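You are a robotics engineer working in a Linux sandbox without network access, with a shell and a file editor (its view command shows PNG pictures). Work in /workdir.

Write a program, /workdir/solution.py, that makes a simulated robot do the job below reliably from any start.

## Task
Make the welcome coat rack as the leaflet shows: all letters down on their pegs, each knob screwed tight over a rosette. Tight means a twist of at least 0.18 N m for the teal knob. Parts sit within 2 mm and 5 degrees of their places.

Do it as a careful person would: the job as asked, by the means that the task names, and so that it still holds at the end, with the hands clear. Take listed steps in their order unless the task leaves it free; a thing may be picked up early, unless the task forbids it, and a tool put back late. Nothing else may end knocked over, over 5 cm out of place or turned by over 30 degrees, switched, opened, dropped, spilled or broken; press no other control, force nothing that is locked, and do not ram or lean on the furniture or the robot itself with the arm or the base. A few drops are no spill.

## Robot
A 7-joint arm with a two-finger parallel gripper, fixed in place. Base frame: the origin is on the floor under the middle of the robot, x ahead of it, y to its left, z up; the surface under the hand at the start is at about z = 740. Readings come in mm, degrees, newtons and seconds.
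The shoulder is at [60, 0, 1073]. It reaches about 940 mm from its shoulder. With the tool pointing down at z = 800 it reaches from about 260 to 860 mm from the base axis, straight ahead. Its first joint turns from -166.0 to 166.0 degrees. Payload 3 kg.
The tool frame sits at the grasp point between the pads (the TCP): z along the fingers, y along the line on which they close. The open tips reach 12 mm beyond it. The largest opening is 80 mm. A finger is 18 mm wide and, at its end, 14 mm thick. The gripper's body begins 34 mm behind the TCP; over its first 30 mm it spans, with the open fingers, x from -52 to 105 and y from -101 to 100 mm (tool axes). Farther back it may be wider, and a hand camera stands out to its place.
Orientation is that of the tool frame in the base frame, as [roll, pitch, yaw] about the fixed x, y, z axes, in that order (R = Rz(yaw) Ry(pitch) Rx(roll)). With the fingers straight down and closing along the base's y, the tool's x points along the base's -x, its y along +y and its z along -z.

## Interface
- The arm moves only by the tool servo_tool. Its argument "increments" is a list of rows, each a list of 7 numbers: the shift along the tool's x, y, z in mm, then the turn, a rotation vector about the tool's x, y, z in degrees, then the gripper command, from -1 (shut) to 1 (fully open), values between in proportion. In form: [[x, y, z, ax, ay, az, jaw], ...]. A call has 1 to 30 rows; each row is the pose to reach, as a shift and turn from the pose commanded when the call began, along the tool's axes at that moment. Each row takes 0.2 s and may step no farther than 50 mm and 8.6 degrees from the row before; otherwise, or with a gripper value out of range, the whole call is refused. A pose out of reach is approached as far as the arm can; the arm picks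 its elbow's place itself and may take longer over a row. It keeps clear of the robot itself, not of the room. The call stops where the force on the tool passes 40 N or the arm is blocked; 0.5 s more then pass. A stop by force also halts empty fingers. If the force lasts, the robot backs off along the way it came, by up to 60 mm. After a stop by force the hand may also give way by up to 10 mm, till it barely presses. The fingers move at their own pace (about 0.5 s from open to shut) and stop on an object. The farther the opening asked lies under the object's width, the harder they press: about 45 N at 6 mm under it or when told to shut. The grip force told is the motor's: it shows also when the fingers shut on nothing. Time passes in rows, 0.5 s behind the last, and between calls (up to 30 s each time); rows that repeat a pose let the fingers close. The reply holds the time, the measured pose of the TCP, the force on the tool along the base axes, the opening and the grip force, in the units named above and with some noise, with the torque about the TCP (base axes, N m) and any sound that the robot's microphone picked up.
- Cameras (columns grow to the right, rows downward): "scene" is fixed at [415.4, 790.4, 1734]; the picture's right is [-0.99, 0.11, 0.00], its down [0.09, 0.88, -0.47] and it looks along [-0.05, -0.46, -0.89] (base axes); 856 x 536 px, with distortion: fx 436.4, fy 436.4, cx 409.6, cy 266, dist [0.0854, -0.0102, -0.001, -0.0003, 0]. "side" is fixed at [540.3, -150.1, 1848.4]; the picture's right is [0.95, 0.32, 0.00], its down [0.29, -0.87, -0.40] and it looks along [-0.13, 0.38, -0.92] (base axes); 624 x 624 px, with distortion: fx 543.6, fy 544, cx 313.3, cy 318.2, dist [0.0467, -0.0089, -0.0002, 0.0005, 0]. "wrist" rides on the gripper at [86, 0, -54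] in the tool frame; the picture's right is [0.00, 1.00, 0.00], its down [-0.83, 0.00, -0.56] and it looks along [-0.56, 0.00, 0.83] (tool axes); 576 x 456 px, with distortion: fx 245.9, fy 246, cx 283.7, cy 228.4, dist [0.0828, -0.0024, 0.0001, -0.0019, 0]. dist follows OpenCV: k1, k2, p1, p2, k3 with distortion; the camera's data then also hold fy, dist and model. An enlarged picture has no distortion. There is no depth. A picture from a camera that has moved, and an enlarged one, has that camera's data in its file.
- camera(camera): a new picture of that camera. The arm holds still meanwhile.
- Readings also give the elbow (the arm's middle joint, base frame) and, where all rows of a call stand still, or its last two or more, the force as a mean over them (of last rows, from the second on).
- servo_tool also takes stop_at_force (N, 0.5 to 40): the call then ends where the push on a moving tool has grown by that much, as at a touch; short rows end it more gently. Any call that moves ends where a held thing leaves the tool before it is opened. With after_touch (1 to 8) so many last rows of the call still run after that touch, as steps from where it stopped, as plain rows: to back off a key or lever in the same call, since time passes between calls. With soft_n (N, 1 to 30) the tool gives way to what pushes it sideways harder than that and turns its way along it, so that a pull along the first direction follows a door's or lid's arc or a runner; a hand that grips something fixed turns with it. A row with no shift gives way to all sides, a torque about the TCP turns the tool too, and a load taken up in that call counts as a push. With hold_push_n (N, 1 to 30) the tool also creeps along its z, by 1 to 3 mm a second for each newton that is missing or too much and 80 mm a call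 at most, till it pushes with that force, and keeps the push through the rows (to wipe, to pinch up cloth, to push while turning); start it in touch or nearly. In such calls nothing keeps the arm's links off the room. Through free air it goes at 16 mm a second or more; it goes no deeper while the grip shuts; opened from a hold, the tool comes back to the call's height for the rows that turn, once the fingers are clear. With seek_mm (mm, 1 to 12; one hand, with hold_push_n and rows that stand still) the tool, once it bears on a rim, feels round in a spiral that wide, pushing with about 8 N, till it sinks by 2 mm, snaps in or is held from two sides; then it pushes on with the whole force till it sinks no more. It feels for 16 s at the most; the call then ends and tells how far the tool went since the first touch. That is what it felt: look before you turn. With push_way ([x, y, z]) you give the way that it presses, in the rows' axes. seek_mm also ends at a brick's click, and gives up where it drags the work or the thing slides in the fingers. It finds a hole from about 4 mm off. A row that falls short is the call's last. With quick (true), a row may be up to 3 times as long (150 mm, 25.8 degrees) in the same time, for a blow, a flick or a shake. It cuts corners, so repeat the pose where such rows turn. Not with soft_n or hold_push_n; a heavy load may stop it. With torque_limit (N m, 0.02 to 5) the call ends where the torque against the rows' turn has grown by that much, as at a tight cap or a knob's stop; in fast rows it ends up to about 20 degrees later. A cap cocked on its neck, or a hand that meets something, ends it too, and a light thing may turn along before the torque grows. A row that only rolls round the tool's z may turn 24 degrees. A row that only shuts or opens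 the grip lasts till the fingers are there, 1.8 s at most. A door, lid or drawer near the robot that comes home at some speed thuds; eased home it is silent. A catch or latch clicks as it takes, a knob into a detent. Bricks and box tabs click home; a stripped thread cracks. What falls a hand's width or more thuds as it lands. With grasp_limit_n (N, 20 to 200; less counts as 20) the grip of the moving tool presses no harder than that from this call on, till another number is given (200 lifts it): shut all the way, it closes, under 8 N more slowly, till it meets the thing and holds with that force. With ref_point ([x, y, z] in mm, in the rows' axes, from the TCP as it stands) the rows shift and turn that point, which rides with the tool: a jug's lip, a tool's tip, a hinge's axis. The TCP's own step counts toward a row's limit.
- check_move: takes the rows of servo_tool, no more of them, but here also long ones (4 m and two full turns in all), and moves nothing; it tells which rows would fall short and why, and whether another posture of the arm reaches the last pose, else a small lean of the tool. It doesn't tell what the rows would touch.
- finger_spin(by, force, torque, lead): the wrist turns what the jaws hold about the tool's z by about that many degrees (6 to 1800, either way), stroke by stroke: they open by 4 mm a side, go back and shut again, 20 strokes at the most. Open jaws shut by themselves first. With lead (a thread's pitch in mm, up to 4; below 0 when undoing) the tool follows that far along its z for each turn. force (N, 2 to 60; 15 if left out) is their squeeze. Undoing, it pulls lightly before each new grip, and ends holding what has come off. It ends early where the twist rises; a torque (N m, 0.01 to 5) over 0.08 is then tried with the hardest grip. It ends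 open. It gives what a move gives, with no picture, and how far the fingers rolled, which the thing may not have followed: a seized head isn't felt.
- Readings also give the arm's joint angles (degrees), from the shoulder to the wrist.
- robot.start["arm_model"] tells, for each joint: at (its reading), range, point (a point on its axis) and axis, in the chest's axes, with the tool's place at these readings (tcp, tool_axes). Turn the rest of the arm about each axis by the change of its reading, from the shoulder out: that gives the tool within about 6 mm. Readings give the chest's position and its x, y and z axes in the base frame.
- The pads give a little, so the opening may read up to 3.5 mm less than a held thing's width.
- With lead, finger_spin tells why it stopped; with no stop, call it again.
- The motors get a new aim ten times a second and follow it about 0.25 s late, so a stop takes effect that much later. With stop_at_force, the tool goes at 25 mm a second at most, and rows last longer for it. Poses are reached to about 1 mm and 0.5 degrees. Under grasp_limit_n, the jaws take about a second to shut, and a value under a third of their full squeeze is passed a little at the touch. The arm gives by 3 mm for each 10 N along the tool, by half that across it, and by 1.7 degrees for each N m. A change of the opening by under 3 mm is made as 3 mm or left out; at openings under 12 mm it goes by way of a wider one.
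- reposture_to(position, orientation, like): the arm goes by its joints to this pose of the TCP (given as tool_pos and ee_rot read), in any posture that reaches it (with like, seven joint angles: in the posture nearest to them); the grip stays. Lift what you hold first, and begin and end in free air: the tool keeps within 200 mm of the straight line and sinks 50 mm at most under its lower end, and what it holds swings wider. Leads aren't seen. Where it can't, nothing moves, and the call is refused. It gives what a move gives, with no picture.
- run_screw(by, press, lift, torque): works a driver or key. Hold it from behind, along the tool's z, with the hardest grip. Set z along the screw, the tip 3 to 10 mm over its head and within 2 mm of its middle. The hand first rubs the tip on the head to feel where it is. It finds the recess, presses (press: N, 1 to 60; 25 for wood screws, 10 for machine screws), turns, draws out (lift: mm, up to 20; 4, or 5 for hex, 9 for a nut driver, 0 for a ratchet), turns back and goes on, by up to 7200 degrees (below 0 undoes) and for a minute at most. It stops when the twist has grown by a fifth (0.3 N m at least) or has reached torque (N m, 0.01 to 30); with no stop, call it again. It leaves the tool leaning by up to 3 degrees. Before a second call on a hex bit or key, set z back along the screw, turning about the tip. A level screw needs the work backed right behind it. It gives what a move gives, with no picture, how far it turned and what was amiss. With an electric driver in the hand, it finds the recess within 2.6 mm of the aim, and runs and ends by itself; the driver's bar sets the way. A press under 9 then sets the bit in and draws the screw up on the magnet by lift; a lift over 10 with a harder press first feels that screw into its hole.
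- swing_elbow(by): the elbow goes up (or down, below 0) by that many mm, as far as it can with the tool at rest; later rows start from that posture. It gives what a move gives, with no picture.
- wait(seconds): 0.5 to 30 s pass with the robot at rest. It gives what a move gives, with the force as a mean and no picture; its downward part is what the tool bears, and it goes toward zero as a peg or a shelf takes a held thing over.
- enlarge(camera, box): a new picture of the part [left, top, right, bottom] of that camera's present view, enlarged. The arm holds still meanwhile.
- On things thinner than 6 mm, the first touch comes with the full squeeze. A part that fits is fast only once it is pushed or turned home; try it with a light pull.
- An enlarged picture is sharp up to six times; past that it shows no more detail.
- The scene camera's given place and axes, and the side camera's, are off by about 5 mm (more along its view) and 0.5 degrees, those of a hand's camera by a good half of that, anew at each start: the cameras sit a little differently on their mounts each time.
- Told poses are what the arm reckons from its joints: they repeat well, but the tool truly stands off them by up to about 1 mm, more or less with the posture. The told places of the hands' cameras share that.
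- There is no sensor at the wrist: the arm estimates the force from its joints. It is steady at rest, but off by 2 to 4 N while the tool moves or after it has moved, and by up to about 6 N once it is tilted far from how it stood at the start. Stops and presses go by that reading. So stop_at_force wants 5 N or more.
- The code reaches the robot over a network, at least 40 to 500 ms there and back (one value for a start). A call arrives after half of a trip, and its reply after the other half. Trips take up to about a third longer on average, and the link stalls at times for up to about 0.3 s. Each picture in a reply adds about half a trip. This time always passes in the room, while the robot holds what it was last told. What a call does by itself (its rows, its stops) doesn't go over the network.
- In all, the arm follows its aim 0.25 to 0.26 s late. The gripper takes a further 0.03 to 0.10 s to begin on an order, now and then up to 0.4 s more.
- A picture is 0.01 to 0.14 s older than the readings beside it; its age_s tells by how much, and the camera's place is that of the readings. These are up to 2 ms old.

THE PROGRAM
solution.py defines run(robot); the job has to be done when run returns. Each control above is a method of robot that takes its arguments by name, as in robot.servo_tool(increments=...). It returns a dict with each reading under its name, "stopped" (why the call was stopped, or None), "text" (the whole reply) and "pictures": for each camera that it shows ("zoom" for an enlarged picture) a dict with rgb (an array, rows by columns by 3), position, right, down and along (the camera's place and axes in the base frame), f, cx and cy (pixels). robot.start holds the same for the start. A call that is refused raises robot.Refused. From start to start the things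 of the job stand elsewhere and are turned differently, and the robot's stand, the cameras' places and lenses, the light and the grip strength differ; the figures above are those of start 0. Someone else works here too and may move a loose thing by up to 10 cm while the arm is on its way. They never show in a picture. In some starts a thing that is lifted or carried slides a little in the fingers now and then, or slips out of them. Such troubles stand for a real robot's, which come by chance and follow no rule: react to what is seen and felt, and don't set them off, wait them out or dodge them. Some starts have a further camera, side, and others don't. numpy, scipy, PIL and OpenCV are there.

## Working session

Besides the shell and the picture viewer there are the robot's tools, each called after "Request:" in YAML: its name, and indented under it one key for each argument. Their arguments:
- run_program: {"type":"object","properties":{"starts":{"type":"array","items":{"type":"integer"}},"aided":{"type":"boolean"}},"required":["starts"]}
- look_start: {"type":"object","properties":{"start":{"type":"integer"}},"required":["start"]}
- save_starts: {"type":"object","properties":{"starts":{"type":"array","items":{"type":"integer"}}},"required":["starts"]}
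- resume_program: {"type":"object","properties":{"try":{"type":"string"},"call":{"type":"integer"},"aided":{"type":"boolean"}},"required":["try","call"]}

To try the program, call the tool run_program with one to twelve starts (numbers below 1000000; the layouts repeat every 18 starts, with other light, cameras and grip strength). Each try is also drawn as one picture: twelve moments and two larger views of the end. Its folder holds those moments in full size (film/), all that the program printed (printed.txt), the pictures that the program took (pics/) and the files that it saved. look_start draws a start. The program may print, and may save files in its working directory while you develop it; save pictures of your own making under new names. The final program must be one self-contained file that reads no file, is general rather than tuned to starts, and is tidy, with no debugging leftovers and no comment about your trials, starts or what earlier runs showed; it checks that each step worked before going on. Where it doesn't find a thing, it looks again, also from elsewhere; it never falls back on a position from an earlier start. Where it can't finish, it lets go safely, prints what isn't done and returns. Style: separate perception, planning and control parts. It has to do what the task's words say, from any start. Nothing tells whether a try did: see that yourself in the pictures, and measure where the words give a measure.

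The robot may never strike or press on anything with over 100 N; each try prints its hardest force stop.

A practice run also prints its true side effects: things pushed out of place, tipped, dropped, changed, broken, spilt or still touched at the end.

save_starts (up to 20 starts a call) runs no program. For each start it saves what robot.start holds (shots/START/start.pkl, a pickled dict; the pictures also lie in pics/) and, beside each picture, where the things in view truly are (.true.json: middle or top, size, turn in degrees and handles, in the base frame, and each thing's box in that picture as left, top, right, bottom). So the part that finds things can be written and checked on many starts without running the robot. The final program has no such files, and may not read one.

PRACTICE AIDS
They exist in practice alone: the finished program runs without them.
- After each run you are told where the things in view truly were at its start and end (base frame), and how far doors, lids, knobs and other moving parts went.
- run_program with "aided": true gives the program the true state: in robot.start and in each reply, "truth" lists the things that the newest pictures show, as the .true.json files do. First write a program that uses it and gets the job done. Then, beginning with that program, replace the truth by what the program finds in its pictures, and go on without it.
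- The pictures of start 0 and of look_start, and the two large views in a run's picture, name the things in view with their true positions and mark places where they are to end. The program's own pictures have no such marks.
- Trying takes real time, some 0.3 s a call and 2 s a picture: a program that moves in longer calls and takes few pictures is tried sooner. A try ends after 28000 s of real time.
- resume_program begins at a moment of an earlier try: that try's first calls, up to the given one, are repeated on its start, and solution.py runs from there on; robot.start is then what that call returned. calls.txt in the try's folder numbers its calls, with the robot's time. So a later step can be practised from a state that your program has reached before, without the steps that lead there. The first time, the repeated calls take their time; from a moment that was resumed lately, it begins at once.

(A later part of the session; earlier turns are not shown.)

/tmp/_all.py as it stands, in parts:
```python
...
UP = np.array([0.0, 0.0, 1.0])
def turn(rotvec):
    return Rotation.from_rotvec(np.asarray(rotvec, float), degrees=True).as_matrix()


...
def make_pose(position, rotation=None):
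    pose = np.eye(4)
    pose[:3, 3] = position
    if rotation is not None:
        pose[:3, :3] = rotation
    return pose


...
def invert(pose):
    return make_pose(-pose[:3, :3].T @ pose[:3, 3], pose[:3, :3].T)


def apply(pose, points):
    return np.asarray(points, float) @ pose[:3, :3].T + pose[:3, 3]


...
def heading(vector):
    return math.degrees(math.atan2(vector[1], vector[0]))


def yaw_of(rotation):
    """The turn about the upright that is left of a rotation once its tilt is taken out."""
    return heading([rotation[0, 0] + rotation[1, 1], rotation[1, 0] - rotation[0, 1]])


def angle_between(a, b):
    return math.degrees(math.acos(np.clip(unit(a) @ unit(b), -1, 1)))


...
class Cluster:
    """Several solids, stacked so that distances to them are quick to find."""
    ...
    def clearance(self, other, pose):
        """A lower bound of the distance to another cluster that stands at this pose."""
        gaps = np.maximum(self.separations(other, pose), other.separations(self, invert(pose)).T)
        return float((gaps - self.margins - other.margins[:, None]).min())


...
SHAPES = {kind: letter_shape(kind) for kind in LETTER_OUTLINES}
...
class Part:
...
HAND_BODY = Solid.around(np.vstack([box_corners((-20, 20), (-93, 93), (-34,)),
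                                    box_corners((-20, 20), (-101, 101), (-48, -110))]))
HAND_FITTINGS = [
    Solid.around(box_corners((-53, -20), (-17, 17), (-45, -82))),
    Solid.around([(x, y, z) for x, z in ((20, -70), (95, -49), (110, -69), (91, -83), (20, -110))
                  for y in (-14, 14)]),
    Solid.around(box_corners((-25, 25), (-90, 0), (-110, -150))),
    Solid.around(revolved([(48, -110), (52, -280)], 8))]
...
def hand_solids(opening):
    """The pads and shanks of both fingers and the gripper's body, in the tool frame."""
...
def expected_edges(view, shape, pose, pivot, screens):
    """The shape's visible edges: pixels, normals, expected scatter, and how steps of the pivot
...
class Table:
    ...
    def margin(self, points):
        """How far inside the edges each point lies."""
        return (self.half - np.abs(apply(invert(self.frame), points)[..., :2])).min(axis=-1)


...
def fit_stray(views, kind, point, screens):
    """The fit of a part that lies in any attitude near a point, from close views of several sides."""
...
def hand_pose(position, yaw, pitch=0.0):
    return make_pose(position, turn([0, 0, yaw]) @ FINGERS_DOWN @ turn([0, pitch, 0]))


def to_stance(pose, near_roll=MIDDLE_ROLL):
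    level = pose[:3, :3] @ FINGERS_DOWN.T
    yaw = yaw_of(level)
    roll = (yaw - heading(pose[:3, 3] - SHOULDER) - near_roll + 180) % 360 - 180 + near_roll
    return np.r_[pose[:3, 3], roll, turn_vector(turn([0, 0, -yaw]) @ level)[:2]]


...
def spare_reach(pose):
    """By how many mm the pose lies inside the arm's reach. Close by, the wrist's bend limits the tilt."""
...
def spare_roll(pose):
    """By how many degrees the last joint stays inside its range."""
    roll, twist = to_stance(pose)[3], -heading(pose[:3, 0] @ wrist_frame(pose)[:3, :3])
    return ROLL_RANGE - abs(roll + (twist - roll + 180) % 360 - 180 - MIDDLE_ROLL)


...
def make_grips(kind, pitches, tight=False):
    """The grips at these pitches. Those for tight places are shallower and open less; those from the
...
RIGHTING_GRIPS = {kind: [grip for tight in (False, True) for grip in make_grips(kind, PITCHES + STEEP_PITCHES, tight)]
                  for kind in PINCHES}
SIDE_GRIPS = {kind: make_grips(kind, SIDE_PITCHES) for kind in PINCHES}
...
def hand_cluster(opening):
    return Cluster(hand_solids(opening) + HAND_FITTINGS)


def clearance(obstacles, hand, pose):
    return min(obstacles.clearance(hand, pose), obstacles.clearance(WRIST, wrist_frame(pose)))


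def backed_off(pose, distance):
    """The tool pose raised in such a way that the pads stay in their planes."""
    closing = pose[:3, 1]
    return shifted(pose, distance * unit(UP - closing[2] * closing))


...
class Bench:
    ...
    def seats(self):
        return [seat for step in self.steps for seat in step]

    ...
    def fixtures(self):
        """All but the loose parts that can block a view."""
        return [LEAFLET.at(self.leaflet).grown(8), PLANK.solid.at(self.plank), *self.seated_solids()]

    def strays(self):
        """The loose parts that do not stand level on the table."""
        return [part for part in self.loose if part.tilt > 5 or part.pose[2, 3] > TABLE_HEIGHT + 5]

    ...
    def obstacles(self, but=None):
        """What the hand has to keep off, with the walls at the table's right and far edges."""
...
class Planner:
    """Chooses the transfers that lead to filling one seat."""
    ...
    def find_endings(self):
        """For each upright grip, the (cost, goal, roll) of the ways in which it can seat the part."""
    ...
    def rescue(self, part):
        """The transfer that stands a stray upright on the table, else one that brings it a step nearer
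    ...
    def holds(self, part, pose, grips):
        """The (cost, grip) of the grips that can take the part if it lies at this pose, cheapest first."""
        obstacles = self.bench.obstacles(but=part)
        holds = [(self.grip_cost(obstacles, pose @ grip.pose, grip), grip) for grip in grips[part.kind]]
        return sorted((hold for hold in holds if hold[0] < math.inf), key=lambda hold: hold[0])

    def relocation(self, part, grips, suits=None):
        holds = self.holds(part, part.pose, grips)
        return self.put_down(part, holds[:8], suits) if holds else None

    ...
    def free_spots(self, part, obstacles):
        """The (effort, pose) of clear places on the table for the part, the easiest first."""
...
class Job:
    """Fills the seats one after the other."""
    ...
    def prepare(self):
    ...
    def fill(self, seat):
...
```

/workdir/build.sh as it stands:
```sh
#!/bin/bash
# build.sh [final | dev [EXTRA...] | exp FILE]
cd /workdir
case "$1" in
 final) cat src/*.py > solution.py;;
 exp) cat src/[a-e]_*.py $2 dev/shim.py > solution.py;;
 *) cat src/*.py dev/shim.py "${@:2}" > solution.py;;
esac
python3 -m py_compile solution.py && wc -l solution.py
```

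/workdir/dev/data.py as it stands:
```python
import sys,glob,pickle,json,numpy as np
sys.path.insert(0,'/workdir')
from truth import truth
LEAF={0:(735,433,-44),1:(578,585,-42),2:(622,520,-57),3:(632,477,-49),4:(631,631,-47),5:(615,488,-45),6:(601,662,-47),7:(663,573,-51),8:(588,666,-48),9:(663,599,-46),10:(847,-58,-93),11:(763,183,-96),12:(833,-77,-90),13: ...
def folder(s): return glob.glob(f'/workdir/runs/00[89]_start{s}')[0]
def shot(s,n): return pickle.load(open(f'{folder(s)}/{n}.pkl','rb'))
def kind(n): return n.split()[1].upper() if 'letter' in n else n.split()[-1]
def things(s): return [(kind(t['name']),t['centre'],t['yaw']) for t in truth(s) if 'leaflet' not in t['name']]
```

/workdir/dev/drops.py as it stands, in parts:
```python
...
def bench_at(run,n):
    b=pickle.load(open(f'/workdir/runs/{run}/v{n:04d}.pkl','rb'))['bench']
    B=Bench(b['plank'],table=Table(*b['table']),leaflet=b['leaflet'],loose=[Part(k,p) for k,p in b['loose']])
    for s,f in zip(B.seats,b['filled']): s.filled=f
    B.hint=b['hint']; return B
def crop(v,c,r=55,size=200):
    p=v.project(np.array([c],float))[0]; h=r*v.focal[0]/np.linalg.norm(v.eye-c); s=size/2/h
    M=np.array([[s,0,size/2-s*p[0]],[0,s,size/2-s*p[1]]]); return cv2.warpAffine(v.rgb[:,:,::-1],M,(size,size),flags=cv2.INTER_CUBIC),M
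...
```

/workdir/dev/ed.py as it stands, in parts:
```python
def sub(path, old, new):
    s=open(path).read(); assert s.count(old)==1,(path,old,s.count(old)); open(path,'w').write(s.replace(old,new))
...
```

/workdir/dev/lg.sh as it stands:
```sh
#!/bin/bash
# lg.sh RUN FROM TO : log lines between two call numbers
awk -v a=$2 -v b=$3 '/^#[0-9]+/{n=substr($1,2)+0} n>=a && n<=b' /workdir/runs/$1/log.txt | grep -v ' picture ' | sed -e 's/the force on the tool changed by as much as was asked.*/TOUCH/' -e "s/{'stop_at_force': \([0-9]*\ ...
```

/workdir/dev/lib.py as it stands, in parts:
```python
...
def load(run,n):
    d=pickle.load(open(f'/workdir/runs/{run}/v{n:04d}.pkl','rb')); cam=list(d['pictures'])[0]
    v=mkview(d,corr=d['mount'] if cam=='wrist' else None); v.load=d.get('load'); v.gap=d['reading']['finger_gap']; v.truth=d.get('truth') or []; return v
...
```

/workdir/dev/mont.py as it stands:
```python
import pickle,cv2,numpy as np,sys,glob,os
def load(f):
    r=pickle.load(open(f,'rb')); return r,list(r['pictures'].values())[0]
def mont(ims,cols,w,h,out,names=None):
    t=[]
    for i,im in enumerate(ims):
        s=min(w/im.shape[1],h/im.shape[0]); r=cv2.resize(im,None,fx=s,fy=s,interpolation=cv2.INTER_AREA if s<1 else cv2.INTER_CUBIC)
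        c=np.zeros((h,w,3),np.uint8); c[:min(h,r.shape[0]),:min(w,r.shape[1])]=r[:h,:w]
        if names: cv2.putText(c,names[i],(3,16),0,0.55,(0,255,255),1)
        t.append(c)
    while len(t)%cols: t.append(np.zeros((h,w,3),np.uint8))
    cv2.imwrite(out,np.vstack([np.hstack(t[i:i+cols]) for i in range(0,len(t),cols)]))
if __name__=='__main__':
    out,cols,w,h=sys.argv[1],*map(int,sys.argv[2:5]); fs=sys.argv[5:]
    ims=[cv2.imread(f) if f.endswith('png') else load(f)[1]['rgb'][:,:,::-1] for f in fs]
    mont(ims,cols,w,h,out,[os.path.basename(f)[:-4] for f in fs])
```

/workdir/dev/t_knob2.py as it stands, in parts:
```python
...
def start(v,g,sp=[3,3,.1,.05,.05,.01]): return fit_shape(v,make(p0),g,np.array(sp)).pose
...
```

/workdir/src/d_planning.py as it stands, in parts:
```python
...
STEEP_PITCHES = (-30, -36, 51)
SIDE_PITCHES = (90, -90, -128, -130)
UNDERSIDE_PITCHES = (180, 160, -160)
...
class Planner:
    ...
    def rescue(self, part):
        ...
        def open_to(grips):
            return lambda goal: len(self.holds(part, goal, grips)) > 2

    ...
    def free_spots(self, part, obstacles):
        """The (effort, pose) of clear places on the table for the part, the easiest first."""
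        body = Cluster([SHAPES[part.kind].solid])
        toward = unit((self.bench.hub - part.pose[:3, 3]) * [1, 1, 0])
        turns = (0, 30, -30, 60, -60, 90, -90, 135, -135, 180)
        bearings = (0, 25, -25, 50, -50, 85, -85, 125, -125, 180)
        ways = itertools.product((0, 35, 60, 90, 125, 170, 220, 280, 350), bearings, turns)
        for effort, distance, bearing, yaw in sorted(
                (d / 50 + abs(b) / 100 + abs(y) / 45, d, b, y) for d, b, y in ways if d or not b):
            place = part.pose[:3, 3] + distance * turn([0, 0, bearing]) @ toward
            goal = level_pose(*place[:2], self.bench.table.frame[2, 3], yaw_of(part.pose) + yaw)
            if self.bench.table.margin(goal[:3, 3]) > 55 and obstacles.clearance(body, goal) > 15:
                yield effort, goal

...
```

```bash
cd /workdir && grep -n -E '^>> (carry_out|examine|fill)|SETBACK|stray|FORCED' runs/022_start10/log.txt | cut -c1-200 | tail -30; echo; grep -n -E '^>> (carry_out|examine|fill)|SETBACK|stray|FORCED' runs/022_start7/log.txt | cut -c1-200 | tail -40; cat dev/t_why.py; cat dev/drops.py
```

```text
35:>> fill L (-54.75, 35.0, 0.0)
43:>> carry_out L seat cost 3.4 from [489. 237. 754. 104.   0.  -0.] to [593.  -4. 776. 271.  -0.  -0.] width 56
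53:FORCED DROP L [468.17 269.7  811.12] 78.19975071738016
73:>> examine L [506.04 271.74 746.69]
89:   stray L 0.65/479 [499.52 263.73 747.75] tilt 90.0 yaw 116
95:>> carry_out E RELOC cost 3.0 from [553. 329. 754. 173.   0.  -0.] to [636. 364. 754. 175.  -0.   0.] width 56
112:!! SETBACK no L is within reach
133:>> examine L [506.04 271.74 746.69]
149:   stray L 0.60/479 [499.75 263.92 747.45] tilt 89.6 yaw 116
151:!! SETBACK no L is within reach
171:>> examine L [506.04 271.74 746.69]
187:   stray L 0.64/479 [499.6  263.92 747.31] tilt 89.8 yaw 116
189:!! SETBACK no L is within reach
209:>> examine L [506.04 271.74 746.69]
225:   stray L 0.68/479 [499.56 263.77 747.32] tilt 89.9 yaw 116
227:!! SETBACK no L is within reach

43:>> carry_out L seat cost 3.5 from [151. 485. 756. 239.  -0.  -0.] to [470. 443. 778.  93.   0.   0.] width 56
65:>> fill rosette (-145.0, -41.0, 0.0)
73:>> carry_out rosette seat cost 2.6 from [765. 222. 756. 102.   0.   0.] to [360. 435. 778. 190.   0.  -0.] width 47.1
92:>> fill rosette (0.0, -41.0, 0.0)
101:>> carry_out rosette seat cost 2.1 from [599.  59. 756. 178.   0.  -0.] to [472. 342. 777. 176.  -0.  -0.] width 47.1
112:FORCED DROP rosette [360.2  684.9  806.72] 74.57063479015036
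141:>> carry_out rosette seat cost 2.0 from [496. 140. 756. 174.   0.  -0.] to [473. 343. 778. 176.   0.  -0.] width 47.1
163:>> fill rosette (145.0, -41.0, 0.0)
171:>> carry_out rosette seat cost 2.3 from [411. 673. 756. 166.   0.  -0.] to [584. 250. 777. 190.   0.  -0.] width 47.1
192:>> fill knob (-145.0, -41.0, 10.0)
198:>> carry_out knob seat cost 0.2 from [700. 111. 768. 185.   0.  -0.] to [360. 434. 801. 175.  -0.  -0.] width 36.1
209:FORCED DROP knob [344.59 684.03 813.04] 75.63423898821327
229:>> examine C [229.79 710.33 748.88]
243:   stray C 0.46/556 [166.67 777.42 765.57] tilt 75.8 yaw 44
244:>> examine knob [257.42 747.57 759.38]
258:   stray knob 0.77/464 [263.3  758.59 755.65] tilt 71.6 yaw 8
264:>> carry_out knob RELOC cost 7.6 from [260. 753. 761. 156.  -8.  29.] to [276. 771. 767.  64.  -0. -42.] width 36.1
285:>> carry_out knob seat cost 0.9 from [686.  13. 768. 114.   0.   0.] to [361. 435. 801. 185.  -0.  -0.] width 36.1
306:>> fill knob (0.0, -41.0, 10.0)
313:>> carry_out knob seat cost 4.8 from [780. 326. 768. 121.   0.   0.] to [473. 342. 800. 171.  -0.  -0.] width 36.1
325:FORCED DROP knob [684.57 132.1  815.52] 76.27003767232404
363:>> carry_out knob RELOC cost 2.2 from [273. 772. 768. 150.   0.  12.] to [286. 740. 768. 152.  -0.  12.] width 36.1
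383:>> carry_out knob seat cost 0.2 from [287. 741. 768. 172.  -0.  -0.] to [473. 343. 801. 181.   0.  -0.] width 36.1
402:>> fill knob (145.0, -41.0, 10.0)
404:!! SETBACK no knob is within reach
424:>> examine knob [472.6 342.5 866.2]
436:   stray knob 0.00/0 [ 0.   0.  18.5] tilt 0.0 yaw 0
448:>> examine knob [472.6 342.5 866.2]
459:   stray knob 0.00/0 [ 0.   0.  18.5] tilt 0.0 yaw 0
461:!! SETBACK no knob is within reach
481:>> examine knob [472.6 342.5 866.2]
493:   stray knob 0.00/0 [ 0.   0.  18.5] tilt 0.0 yaw 0
505:>> examine knob [472.6 342.5 866.2]
517:   stray knob 0.00/0 [ 0.   0.  18.5] tilt 0.0 yaw 0
519:!! SETBACK no knob is within reach
539:>> examine knob [472.6 342.5 866.2]
551:   stray knob 0.00/0 [ 0.   0.  18.5] tilt 0.0 yaw 0
563:>> examine knob [472.6 342.5 866.2]
575:   stray knob 0.00/0 [ 0.   0.  18.5] tilt 0.0 yaw 0
577:!! SETBACK no knob is within reach
from t_stray import *
def table(b,k,pose,grips,n=4):
    ob=b.obstacles(); rows=[]
    for g in grips:
        p=pose@g.pose; h=hand_cluster(g.opening)
        v=(spare_reach(p),spare_roll(p),apply(p,h.corners)[:,2].min()-740,min(clearance(ob,h,backed_off(p,r)) for r in (0,42)))
        rows.append((min(v),v,to_stance(p).round(),g.pose[:3,3].round(),g.opening,g))
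    rows.sort(key=lambda r:-r[0])
    for r in rows[:n]: print('  ',np.round(r[1],1),*r[2:-1])
    return rows[0][-1]
if __name__=='__main__':
  D=drops(sys.argv[1])
  for i in map(int,sys.argv[2:]):
    d=D[i]; c=np.array(d['truth']['centre']); b=bench_at(d['run'],d['near'][0]); sc=screens_of(b); k=d['kind']
    f=fit_stray([load(d['run'],n) for n in d['near']],k,c,sc)
    print(k,apply(invert(b.plank),c),'margin',b.table.margin(c),f.pose[:3,3])
    table(b,k,f.pose,RIGHTING_GRIPS[k]); print(' side'); g=table(b,k,f.pose,SIDE_GRIPS[k])
    if Part(k,f.pose).tilt>120:
      for yaw in (0,90,180,270):
        goal=shifted(b.plank@level_pose(-330,-50,0,yaw),-22*UP)@g.resting; print(' put',yaw); table(b,k,goal,[g]); table(b,k,goal,RIGHTING_GRIPS[k],2)
from lib import *
import re,ast
def drops(pattern):
    out=[]
    for d in sorted(glob.glob(f'/workdir/runs/{pattern}')):
        for l in open(d+'/log.txt'):
            if l.startswith('DROP'):
                _,k,a,b,c,x=l.split(' ',5); a,b,c=int(a),int(b),int(c); run=os.path.basename(d)
                have=lambda lo,hi:[n for n in range(lo+1,hi+1) if os.path.exists(f'{d}/v{n:04d}.pkl')]
                out.append(dict(run=run,kind=k,far=have(a,b),near=have(b,c),truth=ast.literal_eval(x.strip())))
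    return out
def bench_at(run,n):
    b=pickle.load(open(f'/workdir/runs/{run}/v{n:04d}.pkl','rb'))['bench']
    B=Bench(b['plank'],table=Table(*b['table']),leaflet=b['leaflet'],loose=[Part(k,p) for k,p in b['loose']])
    for s,f in zip(B.seats,b['filled']): s.filled=f
    B.hint=b['hint']; return B
def crop(v,c,r=55,size=200):
    p=v.project(np.array([c],float))[0]; h=r*v.focal[0]/np.linalg.norm(v.eye-c); s=size/2/h
    M=np.array([[s,0,size/2-s*p[0]],[0,s,size/2-s*p[1]]]); return cv2.warpAffine(v.rgb[:,:,::-1],M,(size,size),flags=cv2.INTER_CUBIC),M
if __name__=='__main__':
    ims=[]
    for d in drops(sys.argv[1]):
        c=np.array(d['truth']['centre']); ns=[d['far'][-1]]+d['near']; ns+=[ns[-1]]*(4-len(ns))
        for n in ns[:4]:
            im=crop(load(d['run'],n),c,size=160)[0]; cv2.putText(im,f"{d['kind']} {d['truth']['tilt']} #{n}",(2,12),0,.4,(0,255,255)); ims.append(im)
    mont(ims,8,160,160,'/tmp/m.png')
```

```bash
cd /workdir && dev/lg.sh 022_start10 66 84 170 && cd dev && cat > t_one.py <<'E'
from drops import *
run=sys.argv[1]; ns=[int(x) for x in sys.argv[3:]]; kind=sys.argv[2]
vs=[load(run,n) for n in ns]; b=bench_at(run,ns[0])
name={'knob':'knob','rosette':'rosette'}.get(kind,' '+kind.lower()+' ')
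ts=[t for t in vs[0].truth if name in t['name']]
t=min(ts,key=lambda t:np.linalg.norm(np.array(t['centre'])[:2]-vs[0].tool[:2,3])); c=np.array(t['centre']); print(t)
sc=b.fixtures()+[p.solid for p in b.loose if np.linalg.norm(p.middle-c)>15]
t0=time.time(); f=fit_stray(vs,kind,c,sc); p=Part(kind,f.pose); print(f.support,f.edge_count,p.middle,p.tilt,yaw_of(f.pose),time.time()-t0)
ims=[crop(v,c,size=330)[0] for v in vs]
for v in vs:
    im,M=crop(v,c,size=330)
    px,n,s,m=expected_edges(v,SHAPES[kind],f.pose,f.pose,sc)
    for q in px@M[:,:2].T+M[:,2]: cv2.circle(im,(int(q[0]),int(q[1])),1,(0,0,255),-1)
    ims.append(im)
mont(ims,len(vs),330,330,'/tmp/m.png')
E
ls ../runs/022_start10/v00[5-8]*
```

```text
#66 t139.0 n2  [505.4 271.8 865.0] [-180.0 -0.2 1.5] F [0.6 0.1 -1.7] gap 79.6 j [13 16 17 133 -9 32 -144]
   stray L 0.65/479 [499.52 263.73 747.75] tilt 90.0 yaw 116
>> approach 
#68 t151.9 n24  [554.8 327.7 864.7] [-180.0 -0.5 -153.1] F [0.7 -0.5 -0.8] gap 67.7 j [41 25 -7 118 5 38 3]
#69 t153.2 n3  [553.5 328.9 796.1] [-179.8 -0.3 -153.0] F [0.5 -0.5 -0.9] gap 67.7 j [40 33 -6 117 6 31 3]
   fit E 0.81/183 [-0.65  0.78  0.    0.   -0.04 -0.07] at [556.52 330.38 739.45]
>> carry_out E RELOC cost 3.0 from [553. 329. 754. 173.   0.  -0.] to [636. 364. 754. 175.  -0.   0.] width 56
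#71 t154.6 n2  [553.3 328.0 784.2] [-179.8 -0.3 -153.0] F [0.8 -0.4 0.5] gap 67.7 j [40 35 -6 116 6 30 2]
#72 t157.1 n9 f10 [552.8 328.9 754.5] [-179.8 -0.3 -153.5] F [0.3 -1.1 -0.3] gap 67.7 j [39 39 -5 115 7 27 3]
#73 t158.6 n3  [552.8 329.0 754.5] [-180.0 -0.6 -153.6] F [-0.2 1.1 -0.1] gap 55.4 j [39 39 -5 115 7 27 3]
#74 t160.2 n5  [552.5 329.4 796.6] [-179.9 -0.6 -153.6] F [2.0 0.5 0.0] gap 55.4 j [40 33 -6 117 6 31 3]
>> lay_down 
#75 t162.0 n5  [619.5 317.4 796.7] [-179.9 0.2 -155.4] F [0.7 -0.5 -0.8] gap 55.4 j [35 39 -6 105 6 36 1]
#76 t163.4 n4  [636.3 363.8 796.5] [179.6 0.0 -153.2] F [-0.7 -1.6 -0.2] gap 55.4 j [36 45 -5 95 6 41 2]
#77 t164.5 n2  [636.5 364.9 796.4] [-179.9 -0.3 -153.2] F [1.2 -0.5 -0.8] gap 55.4 j [37 45 -5 94 5 41 2]
   fit E 0.92/171 [-0.64  0.62  0.43  0.1  -0.32  0.32] at [640.68 367.16 780.96]
#79 t165.9 n2  [635.4 363.9 796.4] [-179.9 -0.2 -153.2] F [2.1 -0.7 -0.8] gap 55.4 j [37 45 -5 95 5 41 2]
#80 t168.8 n11 f10 [635.7 363.7 759.0] [179.8 -0.7 -153.2] F [0.9 -0.8 -0.8] gap 55.4 j [36 49 -4 93 6 39 2]
#81 t170.9 n7 f10 [636.5 363.9 754.6] [179.6 -0.6 -153.3] F [0.2 -0.9 1.7] gap 55.4 j [37 50 -6 92 8 39 1]
#82 t172.3 n3  [636.4 363.8 753.5] [179.6 -0.6 -153.3] F [0.8 0.0 0.2] gap 68.4 j [37 50 -6 92 8 39 1]
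#83 t174.0 n5  [636.3 363.6 795.1] [179.6 -0.6 -153.3] F [1.4 -0.4 -0.5] gap 68.4 j [37 45 -6 94 7 42 1]
>> approach 
!! SETBACK no L is within reach
>> recover 
#84 t176.8 n5  [636.4 363.3 837.0] [179.6 -0.6 -153.3] F [0.2 0.7 -0.1] gap 68.4 j [38 40 -6 95 6 45 2]
>> park 
../runs/022_start10/v0050.pkl
../runs/022_start10/v0052.pkl
../runs/022_start10/v0054.pkl
../runs/022_start10/v0058.pkl
../runs/022_start10/v0061.pkl
../runs/022_start10/v0067.pkl
../runs/022_start10/v0070.pkl
../runs/022_start10/v0078.pkl
../runs/022_start10/v0089.pkl
```

```bash
cd /workdir/dev && python3 t_one.py 022_start10 L 58 61 67
```

```text
{'name': 'wooden l letter', 'centre': [499.0, 264.0, 749.0], 'size': [37.0, 56.0, 16.0], 'yaw': 56.0, 'tilt': 90, 'foot_top_z': [719.0, 778.0]}
0.6534446764091858 479 [499.52 263.73 747.74] 89.98309030412403 116.18386668971024 5.740453243255615
```

View /tmp/m.png

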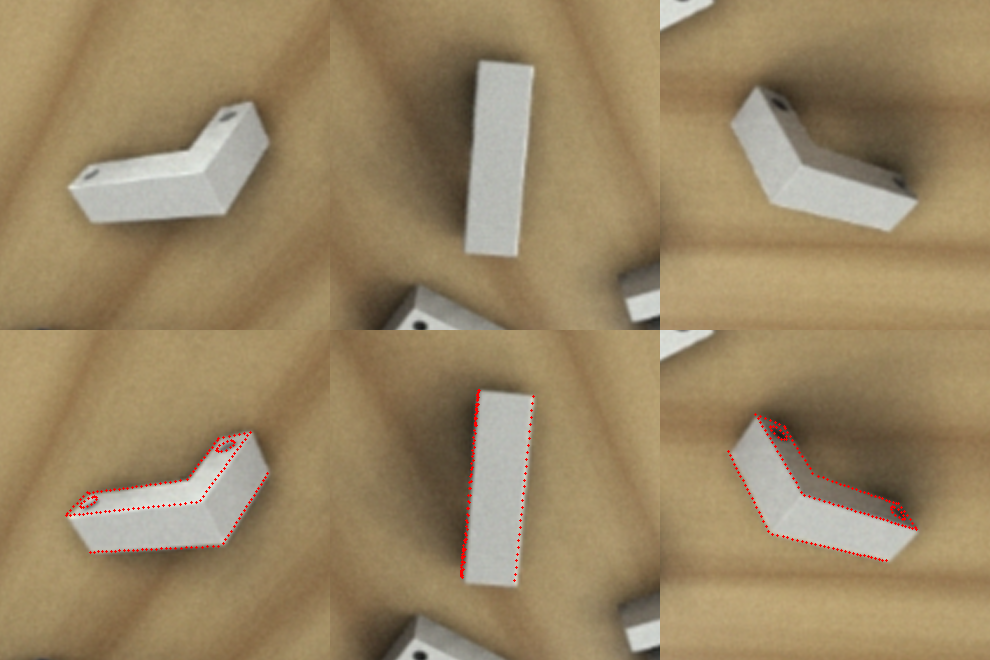

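```bash
cd /workdir/dev && ls ../runs/022_start0/v0[34]* | tail -30 | xargs -n1 basename | tr '\n' ' '; cat > t_flip.py <<'E'
from drops import *
b=bench_at(sys.argv[1],int(sys.argv[2]))
P=Planner(b,b.seats[10]); P.endings=P.find_endings()
part=b.strays()[0]; print(part.kind,part.tilt,part.middle)
ob=b.obstacles(but=part)
def table(pose,grips,n=5):
    rows=[]
    for g in grips:
        p=pose@g.pose; h=hand_cluster(g.opening)
        v=(spare_reach(p),spare_roll(p),apply(p,h.corners)[:,2].min()-740,min(clearance(ob,h,backed_off(p,r)) for r in (0,42)))
        rows.append((min(v),v,to_stance(p).round(),round(angle_between(g.pose[:3,2],-UP)),g.opening,g))
    rows.sort(key=lambda r:-r[0])
    for r in rows[:n]: print('  ',np.round(r[1],1),*r[2:-1])
hs=P.holds(part,part.pose,SIDE_GRIPS); print(len(hs),[(round(c,1),round(angle_between(g.pose[:3,2],-UP))) for c,g in hs])
table(part.pose,SIDE_GRIPS[part.kind])
g=hs[0][1]
for eff,spot in list(P.free_spots(part,ob))[:400:60]:
    goal=spot@g.resting; print(eff,spot[:3,3].round(),'tilt',Part(part.kind,goal).tilt); table(goal,[g]); table(goal,RIGHTING_GRIPS[part.kind],3)
E
python3 t_flip.py 022_start0 413
```

```text
v0324.pkl v0326.pkl v0328.pkl v0333.pkl v0340.pkl v0347.pkl v0350.pkl v0366.pkl v0368.pkl v0370.pkl v0372.pkl v0374.pkl v0376.pkl v0381.pkl v0384.pkl v0387.pkl v0390.pkl v0404.pkl v0412.pkl v0419.pkl v0427.pkl v0434.pkl v0442.pkl v0449.pkl v0458.pkl v0465.pkl v0473.pkl v0480.pkl v0490.pkl v0498.pkl Traceback (most recent call last):
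  File "/workdir/dev/t_flip.py", line 2, in <module>
    b=bench_at(sys.argv[1],int(sys.argv[2]))
  File "/workdir/dev/drops.py", line 13, in bench_at
    b=pickle.load(open(f'/workdir/runs/{run}/v{n:04d}.pkl','rb'))['bench']
                  ~~~~^^^^^^^^^^^^^^^^^^^^^^^^^^^^^^^^^^^^^^^^^^
FileNotFoundError: [Errno 2] No such file or directory: '/workdir/runs/022_start0/v0413.pkl'
```

```bash
cd /workdir/dev && python3 t_flip.py 022_start0 419
```

```text
Traceback (most recent call last):
  File "/workdir/dev/t_flip.py", line 4, in <module>
    part=b.strays()[0]; print(part.kind,part.tilt,part.middle)
         ~~~~~~~~~~^^^
IndexError: list index out of range
```

```bash
cd /workdir/dev && for n in 404 412 419 427; do python3 - <<E
from drops import *
b=bench_at('022_start0',$n); print($n,[(p.kind,round(p.tilt)) for p in b.strays()])
E
done; python3 t_flip.py 022_start0 412
```

```text
404 []
412 [('knob', 180)]
419 []
427 [('knob', 180)]
knob 180.0 [422.98 582.23 757.36]
6 [(np.float64(20.7), 128), (np.float64(20.9), 130), (np.float64(20.9), 130), (np.float64(22.4), 130), (np.float64(22.4), 128), (np.float64(22.4), 128)]
   [ 12.2 128.2   1.7   6.7] [419. 581. 756. 321.  -0. -52.] 128 48.1
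   [ 50.9 133.6   1.7   7.8] [419. 582. 756. 311.  -0. -52.] 128 48.1
   [ 18.2 163.8   1.7   2.9] [420. 585. 756. 251.   0. -52.] 128 48.1
   [ 21.4 125.7   1.6  10.8] [419. 581. 757. 321.  -0. -50.] 130 48.1
   [ 59.3 131.7   1.6  11.1] [419. 582. 757. 311.  -0. -50.] 130 48.1
0.0 [423. 582. 739.] tilt 90.0
   [75.8 -3.2  1.6 -8.3] [438. 570. 761.  84.   0.  38.] 128 48.1
   [125.4  86.1  -2.5 -15.8] [442. 565. 761. 268.  11.  39.] 51 48.1
   [125.2  86.   -2.5 -16. ] [444. 563. 761. 268.  11.  39.] 51 43.1
   [ 66.3  52.9  -0.6 -17.9] [444. 566. 760.  79.  12. -53.] 36 48.1
2.7166666666666663 [472. 507. 739.] tilt 90.0
   [137.2  22.2   1.6 -15.9] [491. 504. 761. 121.   0.  38.] 128 48.1
   [ 47.1 106.1 -23.2 -32.4] [498. 501. 760. 137. -35. -48.] 36 48.1
   [ 45.  106.2 -23.2 -33.9] [501. 500. 760. 137. -35. -48.] 36 43.1
   [ 56.2 114.6 -37.1 -26.7] [498. 501. 760. 142. -46. -44.] 36 48.1
3.95 [392. 598. 739.] tilt 90.0
   [ 33.4  88.5   1.6 -31. ] [404. 613. 761. 169.   0.  38.] 128 48.1
   [-54.3  23.3  -6.3 -15.5] [409. 617. 761. 357.  22.  37.] 51 48.1
   [-55.5  16.5 -13.7 -31. ] [410. 616. 761. 360.  32.  35.] 51 48.1
   [-55.7  30.4  -2.5 -17.8] [409. 617. 761. 353.  11.  39.] 51 48.1
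4.966666666666667 [405. 706. 739.] tilt 90.0
   [-80.5 -26.7   1.6   1.4] [412. 688. 761.  47.   0.  38.] 128 48.1
   [ 81.6 122.2  -0.3   0.9] [414. 682. 761. 227.   0.  39.] 51 48.1
   [ 83.4 122.1  -0.3   0.9] [415. 679. 761. 228.   0.  39.] 51 43.1
   [82.9 44.2  4.  -0.4] [414. 681. 760.  47.   0. -54.] 36 48.1
6.65 [516. 440. 739.] tilt 90.0
   [ 59.9  57.6   1.6 -34.9] [497. 438. 761. 320.   0.  38.] 128 48.1
   [ 36.   31.5 -18.9 -18.2] [487. 438. 761. 144.  11.  47.] 42 43.1
   [ 61.6  36.4  -9.9 -19.4] [487. 438. 761. 143.  11.  43.] 47 43.1
   [ 36.2  31.7 -18.9 -20. ] [490. 438. 761. 144.  11.  47.] 42 48.1
```

```bash
cd /workdir/dev && cat ed.py && python3 - <<'E'
from ed import *
sub(D,'len(self.holds(part, goal, grips)) > 2','len(self.holds(part, goal, grips)) > 1')
E
cat > t_chain.py <<'E'
from drops import *
rng=np.random.default_rng(1)
def lying(kind,x,y,tilt,yaw):
    R=turn([0,0,yaw])@turn([tilt,0,0]); z=-(SHAPES[kind].corners@R.T)[:,2].min(); return make_pose([x,y,740+z],R)
for run,n in (('022_start0',404),('021_start4',None),('021_start6',None),('020_start3',None)):
  if n is None: n=int(sorted(glob.glob(f'/workdir/runs/{run}/v*.pkl'))[-25][-8:-4])
  for case in range(int(sys.argv[3])):
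    b=bench_at(run,n); b.loose=[p for p in b.loose if p.tilt<5 and p.pose[2,3]<745][:2]; kind=sys.argv[1]
    seat=[s for s in b.seats if s.kind==kind][-1]; seat.filled=False
    while True:
        q=apply(b.table.frame,[*(b.table.half*rng.uniform(-1,1,2)),0]); pose=lying(kind,q[0],q[1],float(sys.argv[2]),rng.uniform(0,360))
        if b.table.margin(q)>50 and 2<b.obstacles().clearance(Cluster([SHAPES[kind].solid]),pose)<90 and spare_reach(hand_pose(q+20*UP,0))>0: break
    part=Part(kind,pose); b.loose.append(part); P=Planner(b,seat); out=[]; t0=time.time()
    for k in range(5):
        t=P.rescue(part)
        if not t: out.append('NONE'); break
        part.pose=t.goal
        if kind=='knob' and abs(part.tilt-90)<5: ax=part.pose[:3,2]; part.pose=lying(kind,*part.pose[:2,3],72,heading(ax)+90)
        out.append(round(part.tilt))
        if part.tilt<5: break
    print(run,apply(invert(b.plank),q)[:2].round(),out,round(time.time()-t0,1))
E
python3 t_chain.py knob 180 5
```

```text
def sub(path, old, new):
    s=open(path).read(); assert s.count(old)==1,(path,old,s.count(old)); open(path,'w').write(s.replace(old,new))
def between(path, a, b, new):
    s=open(path).read(); assert s.count(a)==1,(a,s.count(a)); i=s.index(a); j=s.index(b,i+1); open(path,'w').write(s[:i]+new+s[j:])
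A,B,C,D,E,F=['/workdir/src/'+n+'.py' for n in 'a_geometry b_shapes c_perception d_planning e_control f_job'.split()]
022_start0 [299.  63.] [72, 0] 5.5
022_start0 [ -55. -117.] [180, 72, 0] 1.7
022_start0 [-297.  -44.] [72, 0] 6.1
022_start0 [-225. -105.] [180, 72, 0] 0.7
022_start0 [   5. -127.] [180, 72, 0] 1.1
021_start4 [263. 179.] [180, 180, 180, 180, 180] 3.1
021_start4 [  7. 116.] [180, 180, 180, 180, 180] 2.9
021_start4 [272. -83.] [72, 0] 1.9
021_start4 [-298. -150.] [72, 0] 0.4
021_start4 [-323.   32.] [72, 0] 0.4
021_start6 [ 188. -107.] [180, 72, 0] 1.2
021_start6 [ 198. -136.] [72, 0] 2.2
021_start6 [222. 158.] [180, 72, 0] 3.6
021_start6 [  -6. -109.] [180, 72, 0] 1.3
021_start6 [236. 115.] [180, 180, 72, 0] 5.7
020_start3 [-301.   44.] [72, 0] 0.3
020_start3 [325.  40.] [72, 0] 3.0
020_start3 [-115.  112.] [180, 72, 0] 1.3
020_start3 [261. 126.] [180, 72, 0] 3.5
020_start3 [-332.  117.] [72, 0] 1.6
```

```bash
cd /workdir/dev && python3 - <<'E'
from ed import *
sub(D,'(0, 35, 60, 90, 125, 170, 220, 280, 350), bearings','(0, 35, 60, 90, 125, 170, 220, 280, 350, 430, 520), bearings')
E
python3 t_chain.py knob 180 5; python3 t_chain.py rosette 180 3;  python3 t_chain.py L 180 2
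```

```text
022_start0 [299.  63.] [72, 0] 5.5
022_start0 [ -55. -117.] [180, 72, 0] 1.8
022_start0 [-297.  -44.] [72, 0] 6.0
022_start0 [-225. -105.] [180, 72, 0] 0.7
022_start0 [   5. -127.] [180, 72, 0] 1.1
021_start4 [263. 179.] [180, 180, 180, 180, 180] 3.2
021_start4 [  7. 116.] [180, 180, 180, 180, 180] 3.0
021_start4 [272. -83.] [72, 0] 1.8
021_start4 [-298. -150.] [72, 0] 0.4
021_start4 [-323.   32.] [72, 0] 0.4
021_start6 [ 188. -107.] [180, 72, 0] 1.2
021_start6 [ 198. -136.] [72, 0] 2.1
021_start6 [222. 158.] [72, 0] 2.2
021_start6 [  -6. -109.] [180, 72, 0] 1.2
021_start6 [236. 115.] [180, 180, 72, 0] 5.8
020_start3 [-301.   44.] [72, 0] 0.3
020_start3 [325.  40.] [72, 0] 3.1
020_start3 [-115.  112.] [180, 72, 0] 1.3
020_start3 [261. 126.] [72, 0] 2.3
020_start3 [-332.  117.] [72, 0] 1.5
022_start0 [299.  63.] [90, 0] 0.6
022_start0 [ -55. -117.] [180, 90, 0] 0.4
022_start0 [-297.  -44.] [90, 0] 1.3
021_start4 [  13. -129.] [180, 90, 0] 1.6
021_start4 [263. 179.] [180, 90, 0] 2.3
021_start4 [  7. 116.] [180, 90, 0] 1.0
021_start6 [278. -88.] [90, 0] 0.7
021_start6 [-326.  -46.] [90, 0] 1.0
021_start6 [ 198. -136.] [90, 0] 0.4
020_start3 [247. 168.] ['NONE'] 0.0
020_start3 [256. 124.] [180, 90, 0] 0.7
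020_start3 [-301.   44.] [90, 0] 0.3
022_start0 [299.  63.] [90, 0] 0.8
022_start0 [ -55. -117.] [180, 90, 0] 0.2
021_start4 [-286.  -38.] [90, 0] 0.1
021_start4 [  13. -129.] [180, 90, 0] 1.2
021_start6 [237. 170.] [180, 180, 180, 180, 180] 0.9
021_start6 [278. -88.] [90, 0] 0.1
020_start3 [-298. -149.] [90, 0] 0.6
020_start3 [-274.  197.] ['NONE'] 0.0
```

```bash
cd /workdir/dev && cat > t_chain2.py <<'E'
from drops import *
def lying(kind,x,y,tilt,yaw):
    R=turn([0,0,yaw])@turn([tilt,0,0]); z=-(SHAPES[kind].corners@R.T)[:,2].min(); return make_pose([x,y,740+z],R)
run=sys.argv[1]; n=int(sorted(glob.glob(f'/workdir/runs/{run}/v*.pkl'))[-25][-8:-4]); kind=sys.argv[2]
b=bench_at(run,n); b.loose=[p for p in b.loose if p.tilt<5 and p.pose[2,3]<745][:2]
seat=[s for s in b.seats if s.kind==kind][-1]; seat.filled=False
q=apply(b.plank,[float(sys.argv[3]),float(sys.argv[4]),0]); part=Part(kind,lying(kind,q[0],q[1],180,20)); b.loose.append(part); P=Planner(b,seat)
for k in range(3):
    hs=P.holds(part,part.pose,SIDE_GRIPS); print(apply(invert(b.plank),part.pose[:3,3]),part.tilt,'side holds',[(round(c,1),round(angle_between(g.pose[:3,2],-UP))) for c,g in hs])
    t=P.relocation(part,SIDE_GRIPS); print(' any side put:',t and (apply(invert(b.plank),t.goal[:3,3]),len(P.holds(part,t.goal,RIGHTING_GRIPS))))
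    t=P.rescue(part); part.pose=t.goal; print(t.cost, round(angle_between(t.grip.pose[:3,2],-UP)))
E
python3 t_chain2.py 021_start4 knob 7 116;  python3 t_chain2.py 021_start4 knob 263 179; python3 t_chain2.py 021_start6 L 237 170
```

```text
[  6.98 116.02  13.12] 180.0 side holds []
 any side put: None
29.2875 160
[ 116.18 -141.81   14.44] 180.0 side holds [(np.float64(21.3), 128), (np.float64(21.8), 130), (np.float64(23.1), 130), (np.float64(23.2), 130), (np.float64(23.3), 130), (np.float64(23.4), 130), (np.float64(23.4), 130), (np.float64(23.7), 130)]
 any side put: (array([ 116.21, -141.84,   -4.5 ]), 0)
30.827304762459377 128
[-313.2  -119.21   -5.19] 90.00000000000003 side holds [(np.float64(15.6), 90), (np.float64(15.6), 90), (np.float64(15.8), 90), (np.float64(15.8), 90), (np.float64(15.9), 90), (np.float64(15.9), 90), (np.float64(20.7), 128), (np.float64(21.0), 128)]
 any side put: (array([-313.2 , -119.21,   -5.68]), 3)
7.022155345184809 36
[262.98 179.02  13.41] 180.0 side holds []
 any side put: None
26.459650363494784 160
[267.75 119.21  14.27] 180.0 side holds [(np.float64(23.1), 130), (np.float64(23.2), 130), (np.float64(23.3), 130)]
 any side put: None
23.50941232471796 160
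[267.75 119.21  14.27] 180.0 side holds [(np.float64(23.1), 130), (np.float64(23.2), 130), (np.float64(23.3), 130)]
 any side put: None
23.50941232471796 160
[237.03 169.98  -5.83] 180.0 side holds [(np.float64(24.5), 130)]
 any side put: None
24.384751773049654 160
[225.93 136.79  -4.66] 180.0 side holds [(np.float64(24.4), 128), (np.float64(24.7), 130)]
 any side put: None
23.43475177304965 160
[225.93 136.79  -4.66] 180.0 side holds [(np.float64(24.4), 128), (np.float64(24.7), 130)]
 any side put: None
23.43475177304965 160
```

```bash
cd /workdir/dev && python3 - <<'E'
from lib import *
for kind in ('knob','rosette','L','E'):
    print(kind)
    for pitch in (-122,-124,-126,-128,-130):
        g=make_grips(kind,(pitch,))[0]; h=hand_cluster(g.opening)
        R=turn([180,0,0]); up=make_pose([0,0,SHAPES[kind].height],R)
        def low(p): return [round(float(apply(p,s.corners)[:,2].min()),1) for s in hand_solids(g.opening)[:2]+[HAND_BODY]+HAND_FITTINGS]
        print('  ',pitch,low(up@g.pose),low(g.resting@g.pose))
E
```

```text
knob
   -122 [2.9, 11.6, 18.2, -4.0, 71.2, 54.2, 34.7] [7.6, 21.6, 41.2, 71.7, 14.2, 103.0, 90.8]
   -124 [2.8, 12.1, 19.7, -1.5, 73.0, 58.1, 39.0] [7.4, 21.1, 39.8, 71.3, 10.3, 100.1, 87.2]
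   -126 [2.8, 12.5, 21.2, 1.0, 74.8, 61.9, 43.3] [7.3, 20.7, 38.5, 70.9, 6.5, 97.0, 83.5]
   -128 [2.8, 12.9, 22.8, 3.5, 76.4, 65.6, 47.5] [7.2, 20.3, 37.1, 70.4, 2.8, 93.9, 79.8]
   -130 [2.8, 13.4, 24.2, 6.0, 78.0, 69.3, 51.7] [7.2, 19.8, 35.7, 69.9, -1.0, 90.7, 75.9]
rosette
   -122 [2.3, 11.0, 17.6, -4.5, 70.6, 53.6, 34.1] [12.4, 26.4, 46.0, 76.6, 19.0, 107.8, 95.7]
   -124 [2.3, 11.5, 19.2, -2.0, 72.5, 57.5, 38.5] [12.3, 26.0, 44.7, 76.2, 15.2, 104.9, 92.1]
   -126 [2.3, 12.0, 20.7, 0.5, 74.3, 61.4, 42.8] [12.2, 25.6, 43.4, 75.8, 11.4, 101.9, 88.4]
   -128 [2.3, 12.5, 22.3, 3.0, 75.9, 65.1, 47.0] [12.1, 25.1, 42.0, 75.3, 7.6, 98.8, 84.6]
   -130 [2.3, 12.9, 23.8, 5.6, 77.5, 68.8, 51.2] [12.0, 24.7, 40.6, 74.7, 3.9, 95.6, 80.8]
L
   -122 [2.3, 11.0, 17.6, -4.5, 70.6, 53.6, 34.1] [-3.3, 10.7, 30.3, 60.8, 3.3, 92.1, 79.9]
   -124 [2.3, 11.5, 19.2, -2.0, 72.5, 57.5, 38.5] [-3.5, 10.2, 28.9, 60.4, -0.6, 89.2, 76.3]
   -126 [2.3, 12.0, 20.7, 0.5, 74.3, 61.4, 42.8] [-3.6, 9.8, 27.6, 60.0, -4.4, 86.1, 72.6]
   -128 [2.3, 12.5, 22.3, 3.0, 75.9, 65.1, 47.0] [-3.7, 9.4, 26.2, 59.5, -8.1, 83.0, 68.9]
   -130 [2.3, 12.9, 23.8, 5.6, 77.5, 68.8, 51.2] [-3.7, 8.9, 24.8, 59.0, -11.9, 79.8, 65.0]
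E
   -122 [2.3, 11.0, 17.6, -4.5, 70.6, 53.6, 34.1] [5.5, 19.5, 39.1, 69.6, 12.1, 100.9, 88.7]
   -124 [2.3, 11.5, 19.2, -2.0, 72.5, 57.5, 38.5] [5.3, 19.0, 37.7, 69.2, 8.2, 98.0, 85.1]
   -126 [2.3, 12.0, 20.7, 0.5, 74.3, 61.4, 42.8] [5.2, 18.6, 36.4, 68.8, 4.4, 94.9, 81.4]
   -128 [2.3, 12.5, 22.3, 3.0, 75.9, 65.1, 47.0] [5.1, 18.2, 35.0, 68.3, 0.7, 91.8, 77.7]
   -130 [2.3, 12.9, 23.8, 5.6, 77.5, 68.8, 51.2] [5.1, 17.7, 33.6, 67.8, -3.1, 88.6, 73.8]
```

```bash
cd /workdir/dev && python3 - <<'E'
from ed import *
sub(D,'SIDE_PITCHES = (90, -90, -128, -130)','SIDE_PITCHES = (90, -90, -127, -128)')
E
python3 t_chain.py knob 180 4 | cut -d' ' -f2-; python3 t_chain.py rosette 180 2 | cut -d' ' -f2-;  python3 t_chain.py L 180 2 | cut -d' ' -f2-; grep -n -E '^(36[0-9]|37[0-9])' ../runs/022_start0/calls.txt | head -20; head -3 ../runs/022_start0/calls.txt | cut -c1-200
```

```text
[299.  63.] [72, 0] 5.4
[ -55. -117.] [180, 72, 0] 1.9
[-297.  -44.] [72, 0] 6.0
[-225. -105.] [180, 72, 0] 0.7
[  13. -129.] [180, 72, 0] 3.5
[263. 179.] [180, 180, 180, 180, 180] 20.6
[  7. 116.] [180, 72, 0] 1.9
[272. -83.] [72, 0] 2.2
[-326.  -46.] [72, 0] 0.6
[ 188. -107.] [180, 72, 0] 1.3
[ 198. -136.] [72, 0] 2.4
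[222. 158.] [180, 72, 0] 1.8
[256. 124.] [72, 0] 2.2
[-301.   44.] [72, 0] 0.4
[325.  40.] [72, 0] 3.6
[-115.  112.] [180, 72, 0] 1.3
[299.  63.] [90, 0] 0.6
[ -55. -117.] [180, 90, 0] 0.4
[-286.  -38.] [90, 0] 0.7
[  13. -129.] [180, 90, 0] 1.7
[237. 170.] [180, 90, 0] 1.1
[278. -88.] [90, 0] 0.7
[-298. -149.] [90, 0] 0.3
[-274.  197.] [90, 0] 1.6
[299.  63.] [90, 0] 0.8
[ -55. -117.] [180, 90, 0] 0.2
[-286.  -38.] [90, 0] 0.1
[  13. -129.] [180, 180, 180, 180, 90] 2.0
[237. 170.] [180, 180, 180, 180, 180] 2.0
[278. -88.] [180, 90, 0] 0.4
[-298. -149.] [90, 0] 0.7
[-274.  197.] ['NONE'] 0.0
360:360 679.3 s servo_tool
361:361 681.1 s servo_tool
362:362 682.3 s servo_tool
363:363 685.8 s servo_tool
364:364 689.0 s reposture_to
365:365 690.5 s reposture_to
366:366 690.5 s camera
367:367 693.2 s reposture_to
368:368 693.3 s camera
369:369 695.0 s reposture_to
370:370 695.1 s camera
371:371 697.4 s reposture_to
372:372 697.4 s camera
373:373 699.2 s reposture_to
374:374 699.2 s camera
375:375 701.7 s reposture_to
376:376 701.7 s camera
377:377 718.9 s reposture_to
378:378 721.5 s servo_tool
379:379 722.6 s servo_tool
1 1.8 s servo_tool
2 3.6 s reposture_to
3 3.6 s camera
```

```bash
cd /workdir && cat > dev/exp/resume_knob.py <<'E'

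# ---- experiment: go on with the knobs, with L and rosettes seated
def _assemble(self):
    for s in self.bench.seats: s.filled = s.kind in ('L', 'rosette')
    self.prepare()
    self.fill(self.bench.seats[10])
Job.assemble = _assemble
_run2 = run
def run(robot):
    robot.start['pictures'] = robot.camera(camera='wrist')['pictures']
    _run2(robot)
E
./build.sh dev dev/exp/resume_knob.py
```

```text
1969 solution.py
```

Request:
resume_program:
  try: "022_start0"
  call: 375
  aided: true

```text
start 0: the program ran to its end; ended at 1066 s after 109 calls; force stops 0; side effects: none; picture: runs/023_start0/film.png
truly, at the start (base frame, mm): blue plank middle [539.0, 234.0, 761.0], turned -46.0 degrees; wooden w letter middle [303.0, 451.0, 748.0], turned -145.0 degrees; wooden e letter middle [268.0, 285.0, 748.0], turned -66.0 degrees; wooden l letter middle [145.0, 416.0, 748.0], turned 177.0 degrees; wooden c letter middle [487.0, 605.0, 748.0], turned -171.0 degrees; wooden o letter middle [190.0, 491.0, 748.0], turned -34.0 degrees; wooden m letter middle [467.0, 733.0, 748.0], turned -65.0 degrees; wooden e letter middle [313.0, 619.0, 748.0], turned -48.0 degrees; gilt rosette middle [573.0, 7.0, 745.0], turned -103.0 degrees; gilt rosette middle [804.0, 66.0, 745.0], turned 119.0 degrees; gilt rosette middle [632.0, -79.0, 745.0], turned 172.0 degrees; teal knob middle [883.0, 38.0, 758.0], turned 143.0 degrees; teal knob middle [695.0, -12.0, 758.0], turned -174.0 degrees; teal knob middle [876.0, -37.0, 758.0], turned 138.0 degrees; coat rack leaflet middle [735.0, 433.0, 873.0], turned -44.0 degrees
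truly, at the end (base frame, mm): blue plank middle [540.0, 233.0, 761.0], turned -46.0 degrees; wooden w letter middle [303.0, 451.0, 748.0], turned -145.0 degrees; wooden e letter middle [268.0, 285.0, 748.0], turned -66.0 degrees; wooden l letter middle [528.0, 297.0, 770.0], turned -46.0 degrees; wooden c letter middle [487.0, 605.0, 748.0], turned -171.0 degrees; wooden o letter middle [190.0, 491.0, 748.0], turned -34.0 degrees; wooden m letter middle [467.0, 733.0, 748.0], turned -65.0 degrees; wooden e letter middle [313.0, 619.0, 748.0], turned -48.0 degrees; gilt rosette middle [611.0, 101.0, 767.0], turned -16.0 degrees; gilt rosette middle [410.0, 309.0, 767.0], turned 134.0 degrees; gilt rosette middle [511.0, 205.0, 767.0], turned -136.0 degrees; teal knob middle [883.0, 38.0, 758.0], turned 143.0 degrees; teal knob middle [410.0, 309.0, 790.0], turned 113.0 degrees; teal knob middle [876.0, -37.0, 758.0], turned 138.0 degrees; coat rack leaflet middle [735.0, 433.0, 873.0], turned -44.0 degrees
Not fitted: W, E, C, O, M, E, knob, knob
```

```bash
cd /workdir && ./build.sh final && python3 - <<'E'
import ast,re,collections
s=open('solution.py').read(); t=ast.parse(s)
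words=collections.Counter(re.findall(r'[A-Za-z_]\w*',s))
defs=set()
for n in ast.walk(t):
    if isinstance(n,(ast.FunctionDef,ast.ClassDef)): defs.add(n.name)
    if isinstance(n,ast.Name) and isinstance(n.ctx,ast.Store): defs.add(n.id)
    if isinstance(n,ast.Attribute) and isinstance(n.ctx,ast.Store): defs.add(n.attr)
    if isinstance(n,ast.alias): defs.add(n.asname or n.name)
    if isinstance(n,ast.arg): defs.add(n.arg)
print('once:',[d for d in defs if words[d]==1])
for f in ast.walk(t):
    if isinstance(f,ast.FunctionDef):
        loads={n.id for n in ast.walk(f) if isinstance(n,ast.Name) and isinstance(n.ctx,ast.Load)}
        st={n.id for n in ast.walk(f) if isinstance(n,ast.Name) and isinstance(n.ctx,ast.Store)}|{a.arg for a in f.args.args}
        u=st-loads-{'_','self','cls'}
        if u: print(f.name,u)
attrs_st={n.attr for n in ast.walk(t) if isinstance(n,ast.Attribute) and isinstance(n.ctx,ast.Store)}
attrs_ld={n.attr for n in ast.walk(t) if isinstance(n,ast.Attribute) and isinstance(n.ctx,ast.Load)}
print('attrs never read',attrs_st-attrs_ld)
print('long',[(i+1,len(l)) for i,l in enumerate(s.split('\n')) if len(l)>118])
E
python3 -c "import pyflakes" 2>&1 | tail -1
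```

```text
1887 solution.py
once: ['__post_init__', 'run']
attrs never read set()
long [(1623, 121), (1640, 119)]
ModuleNotFoundError: No module named 'pyflakes'
```

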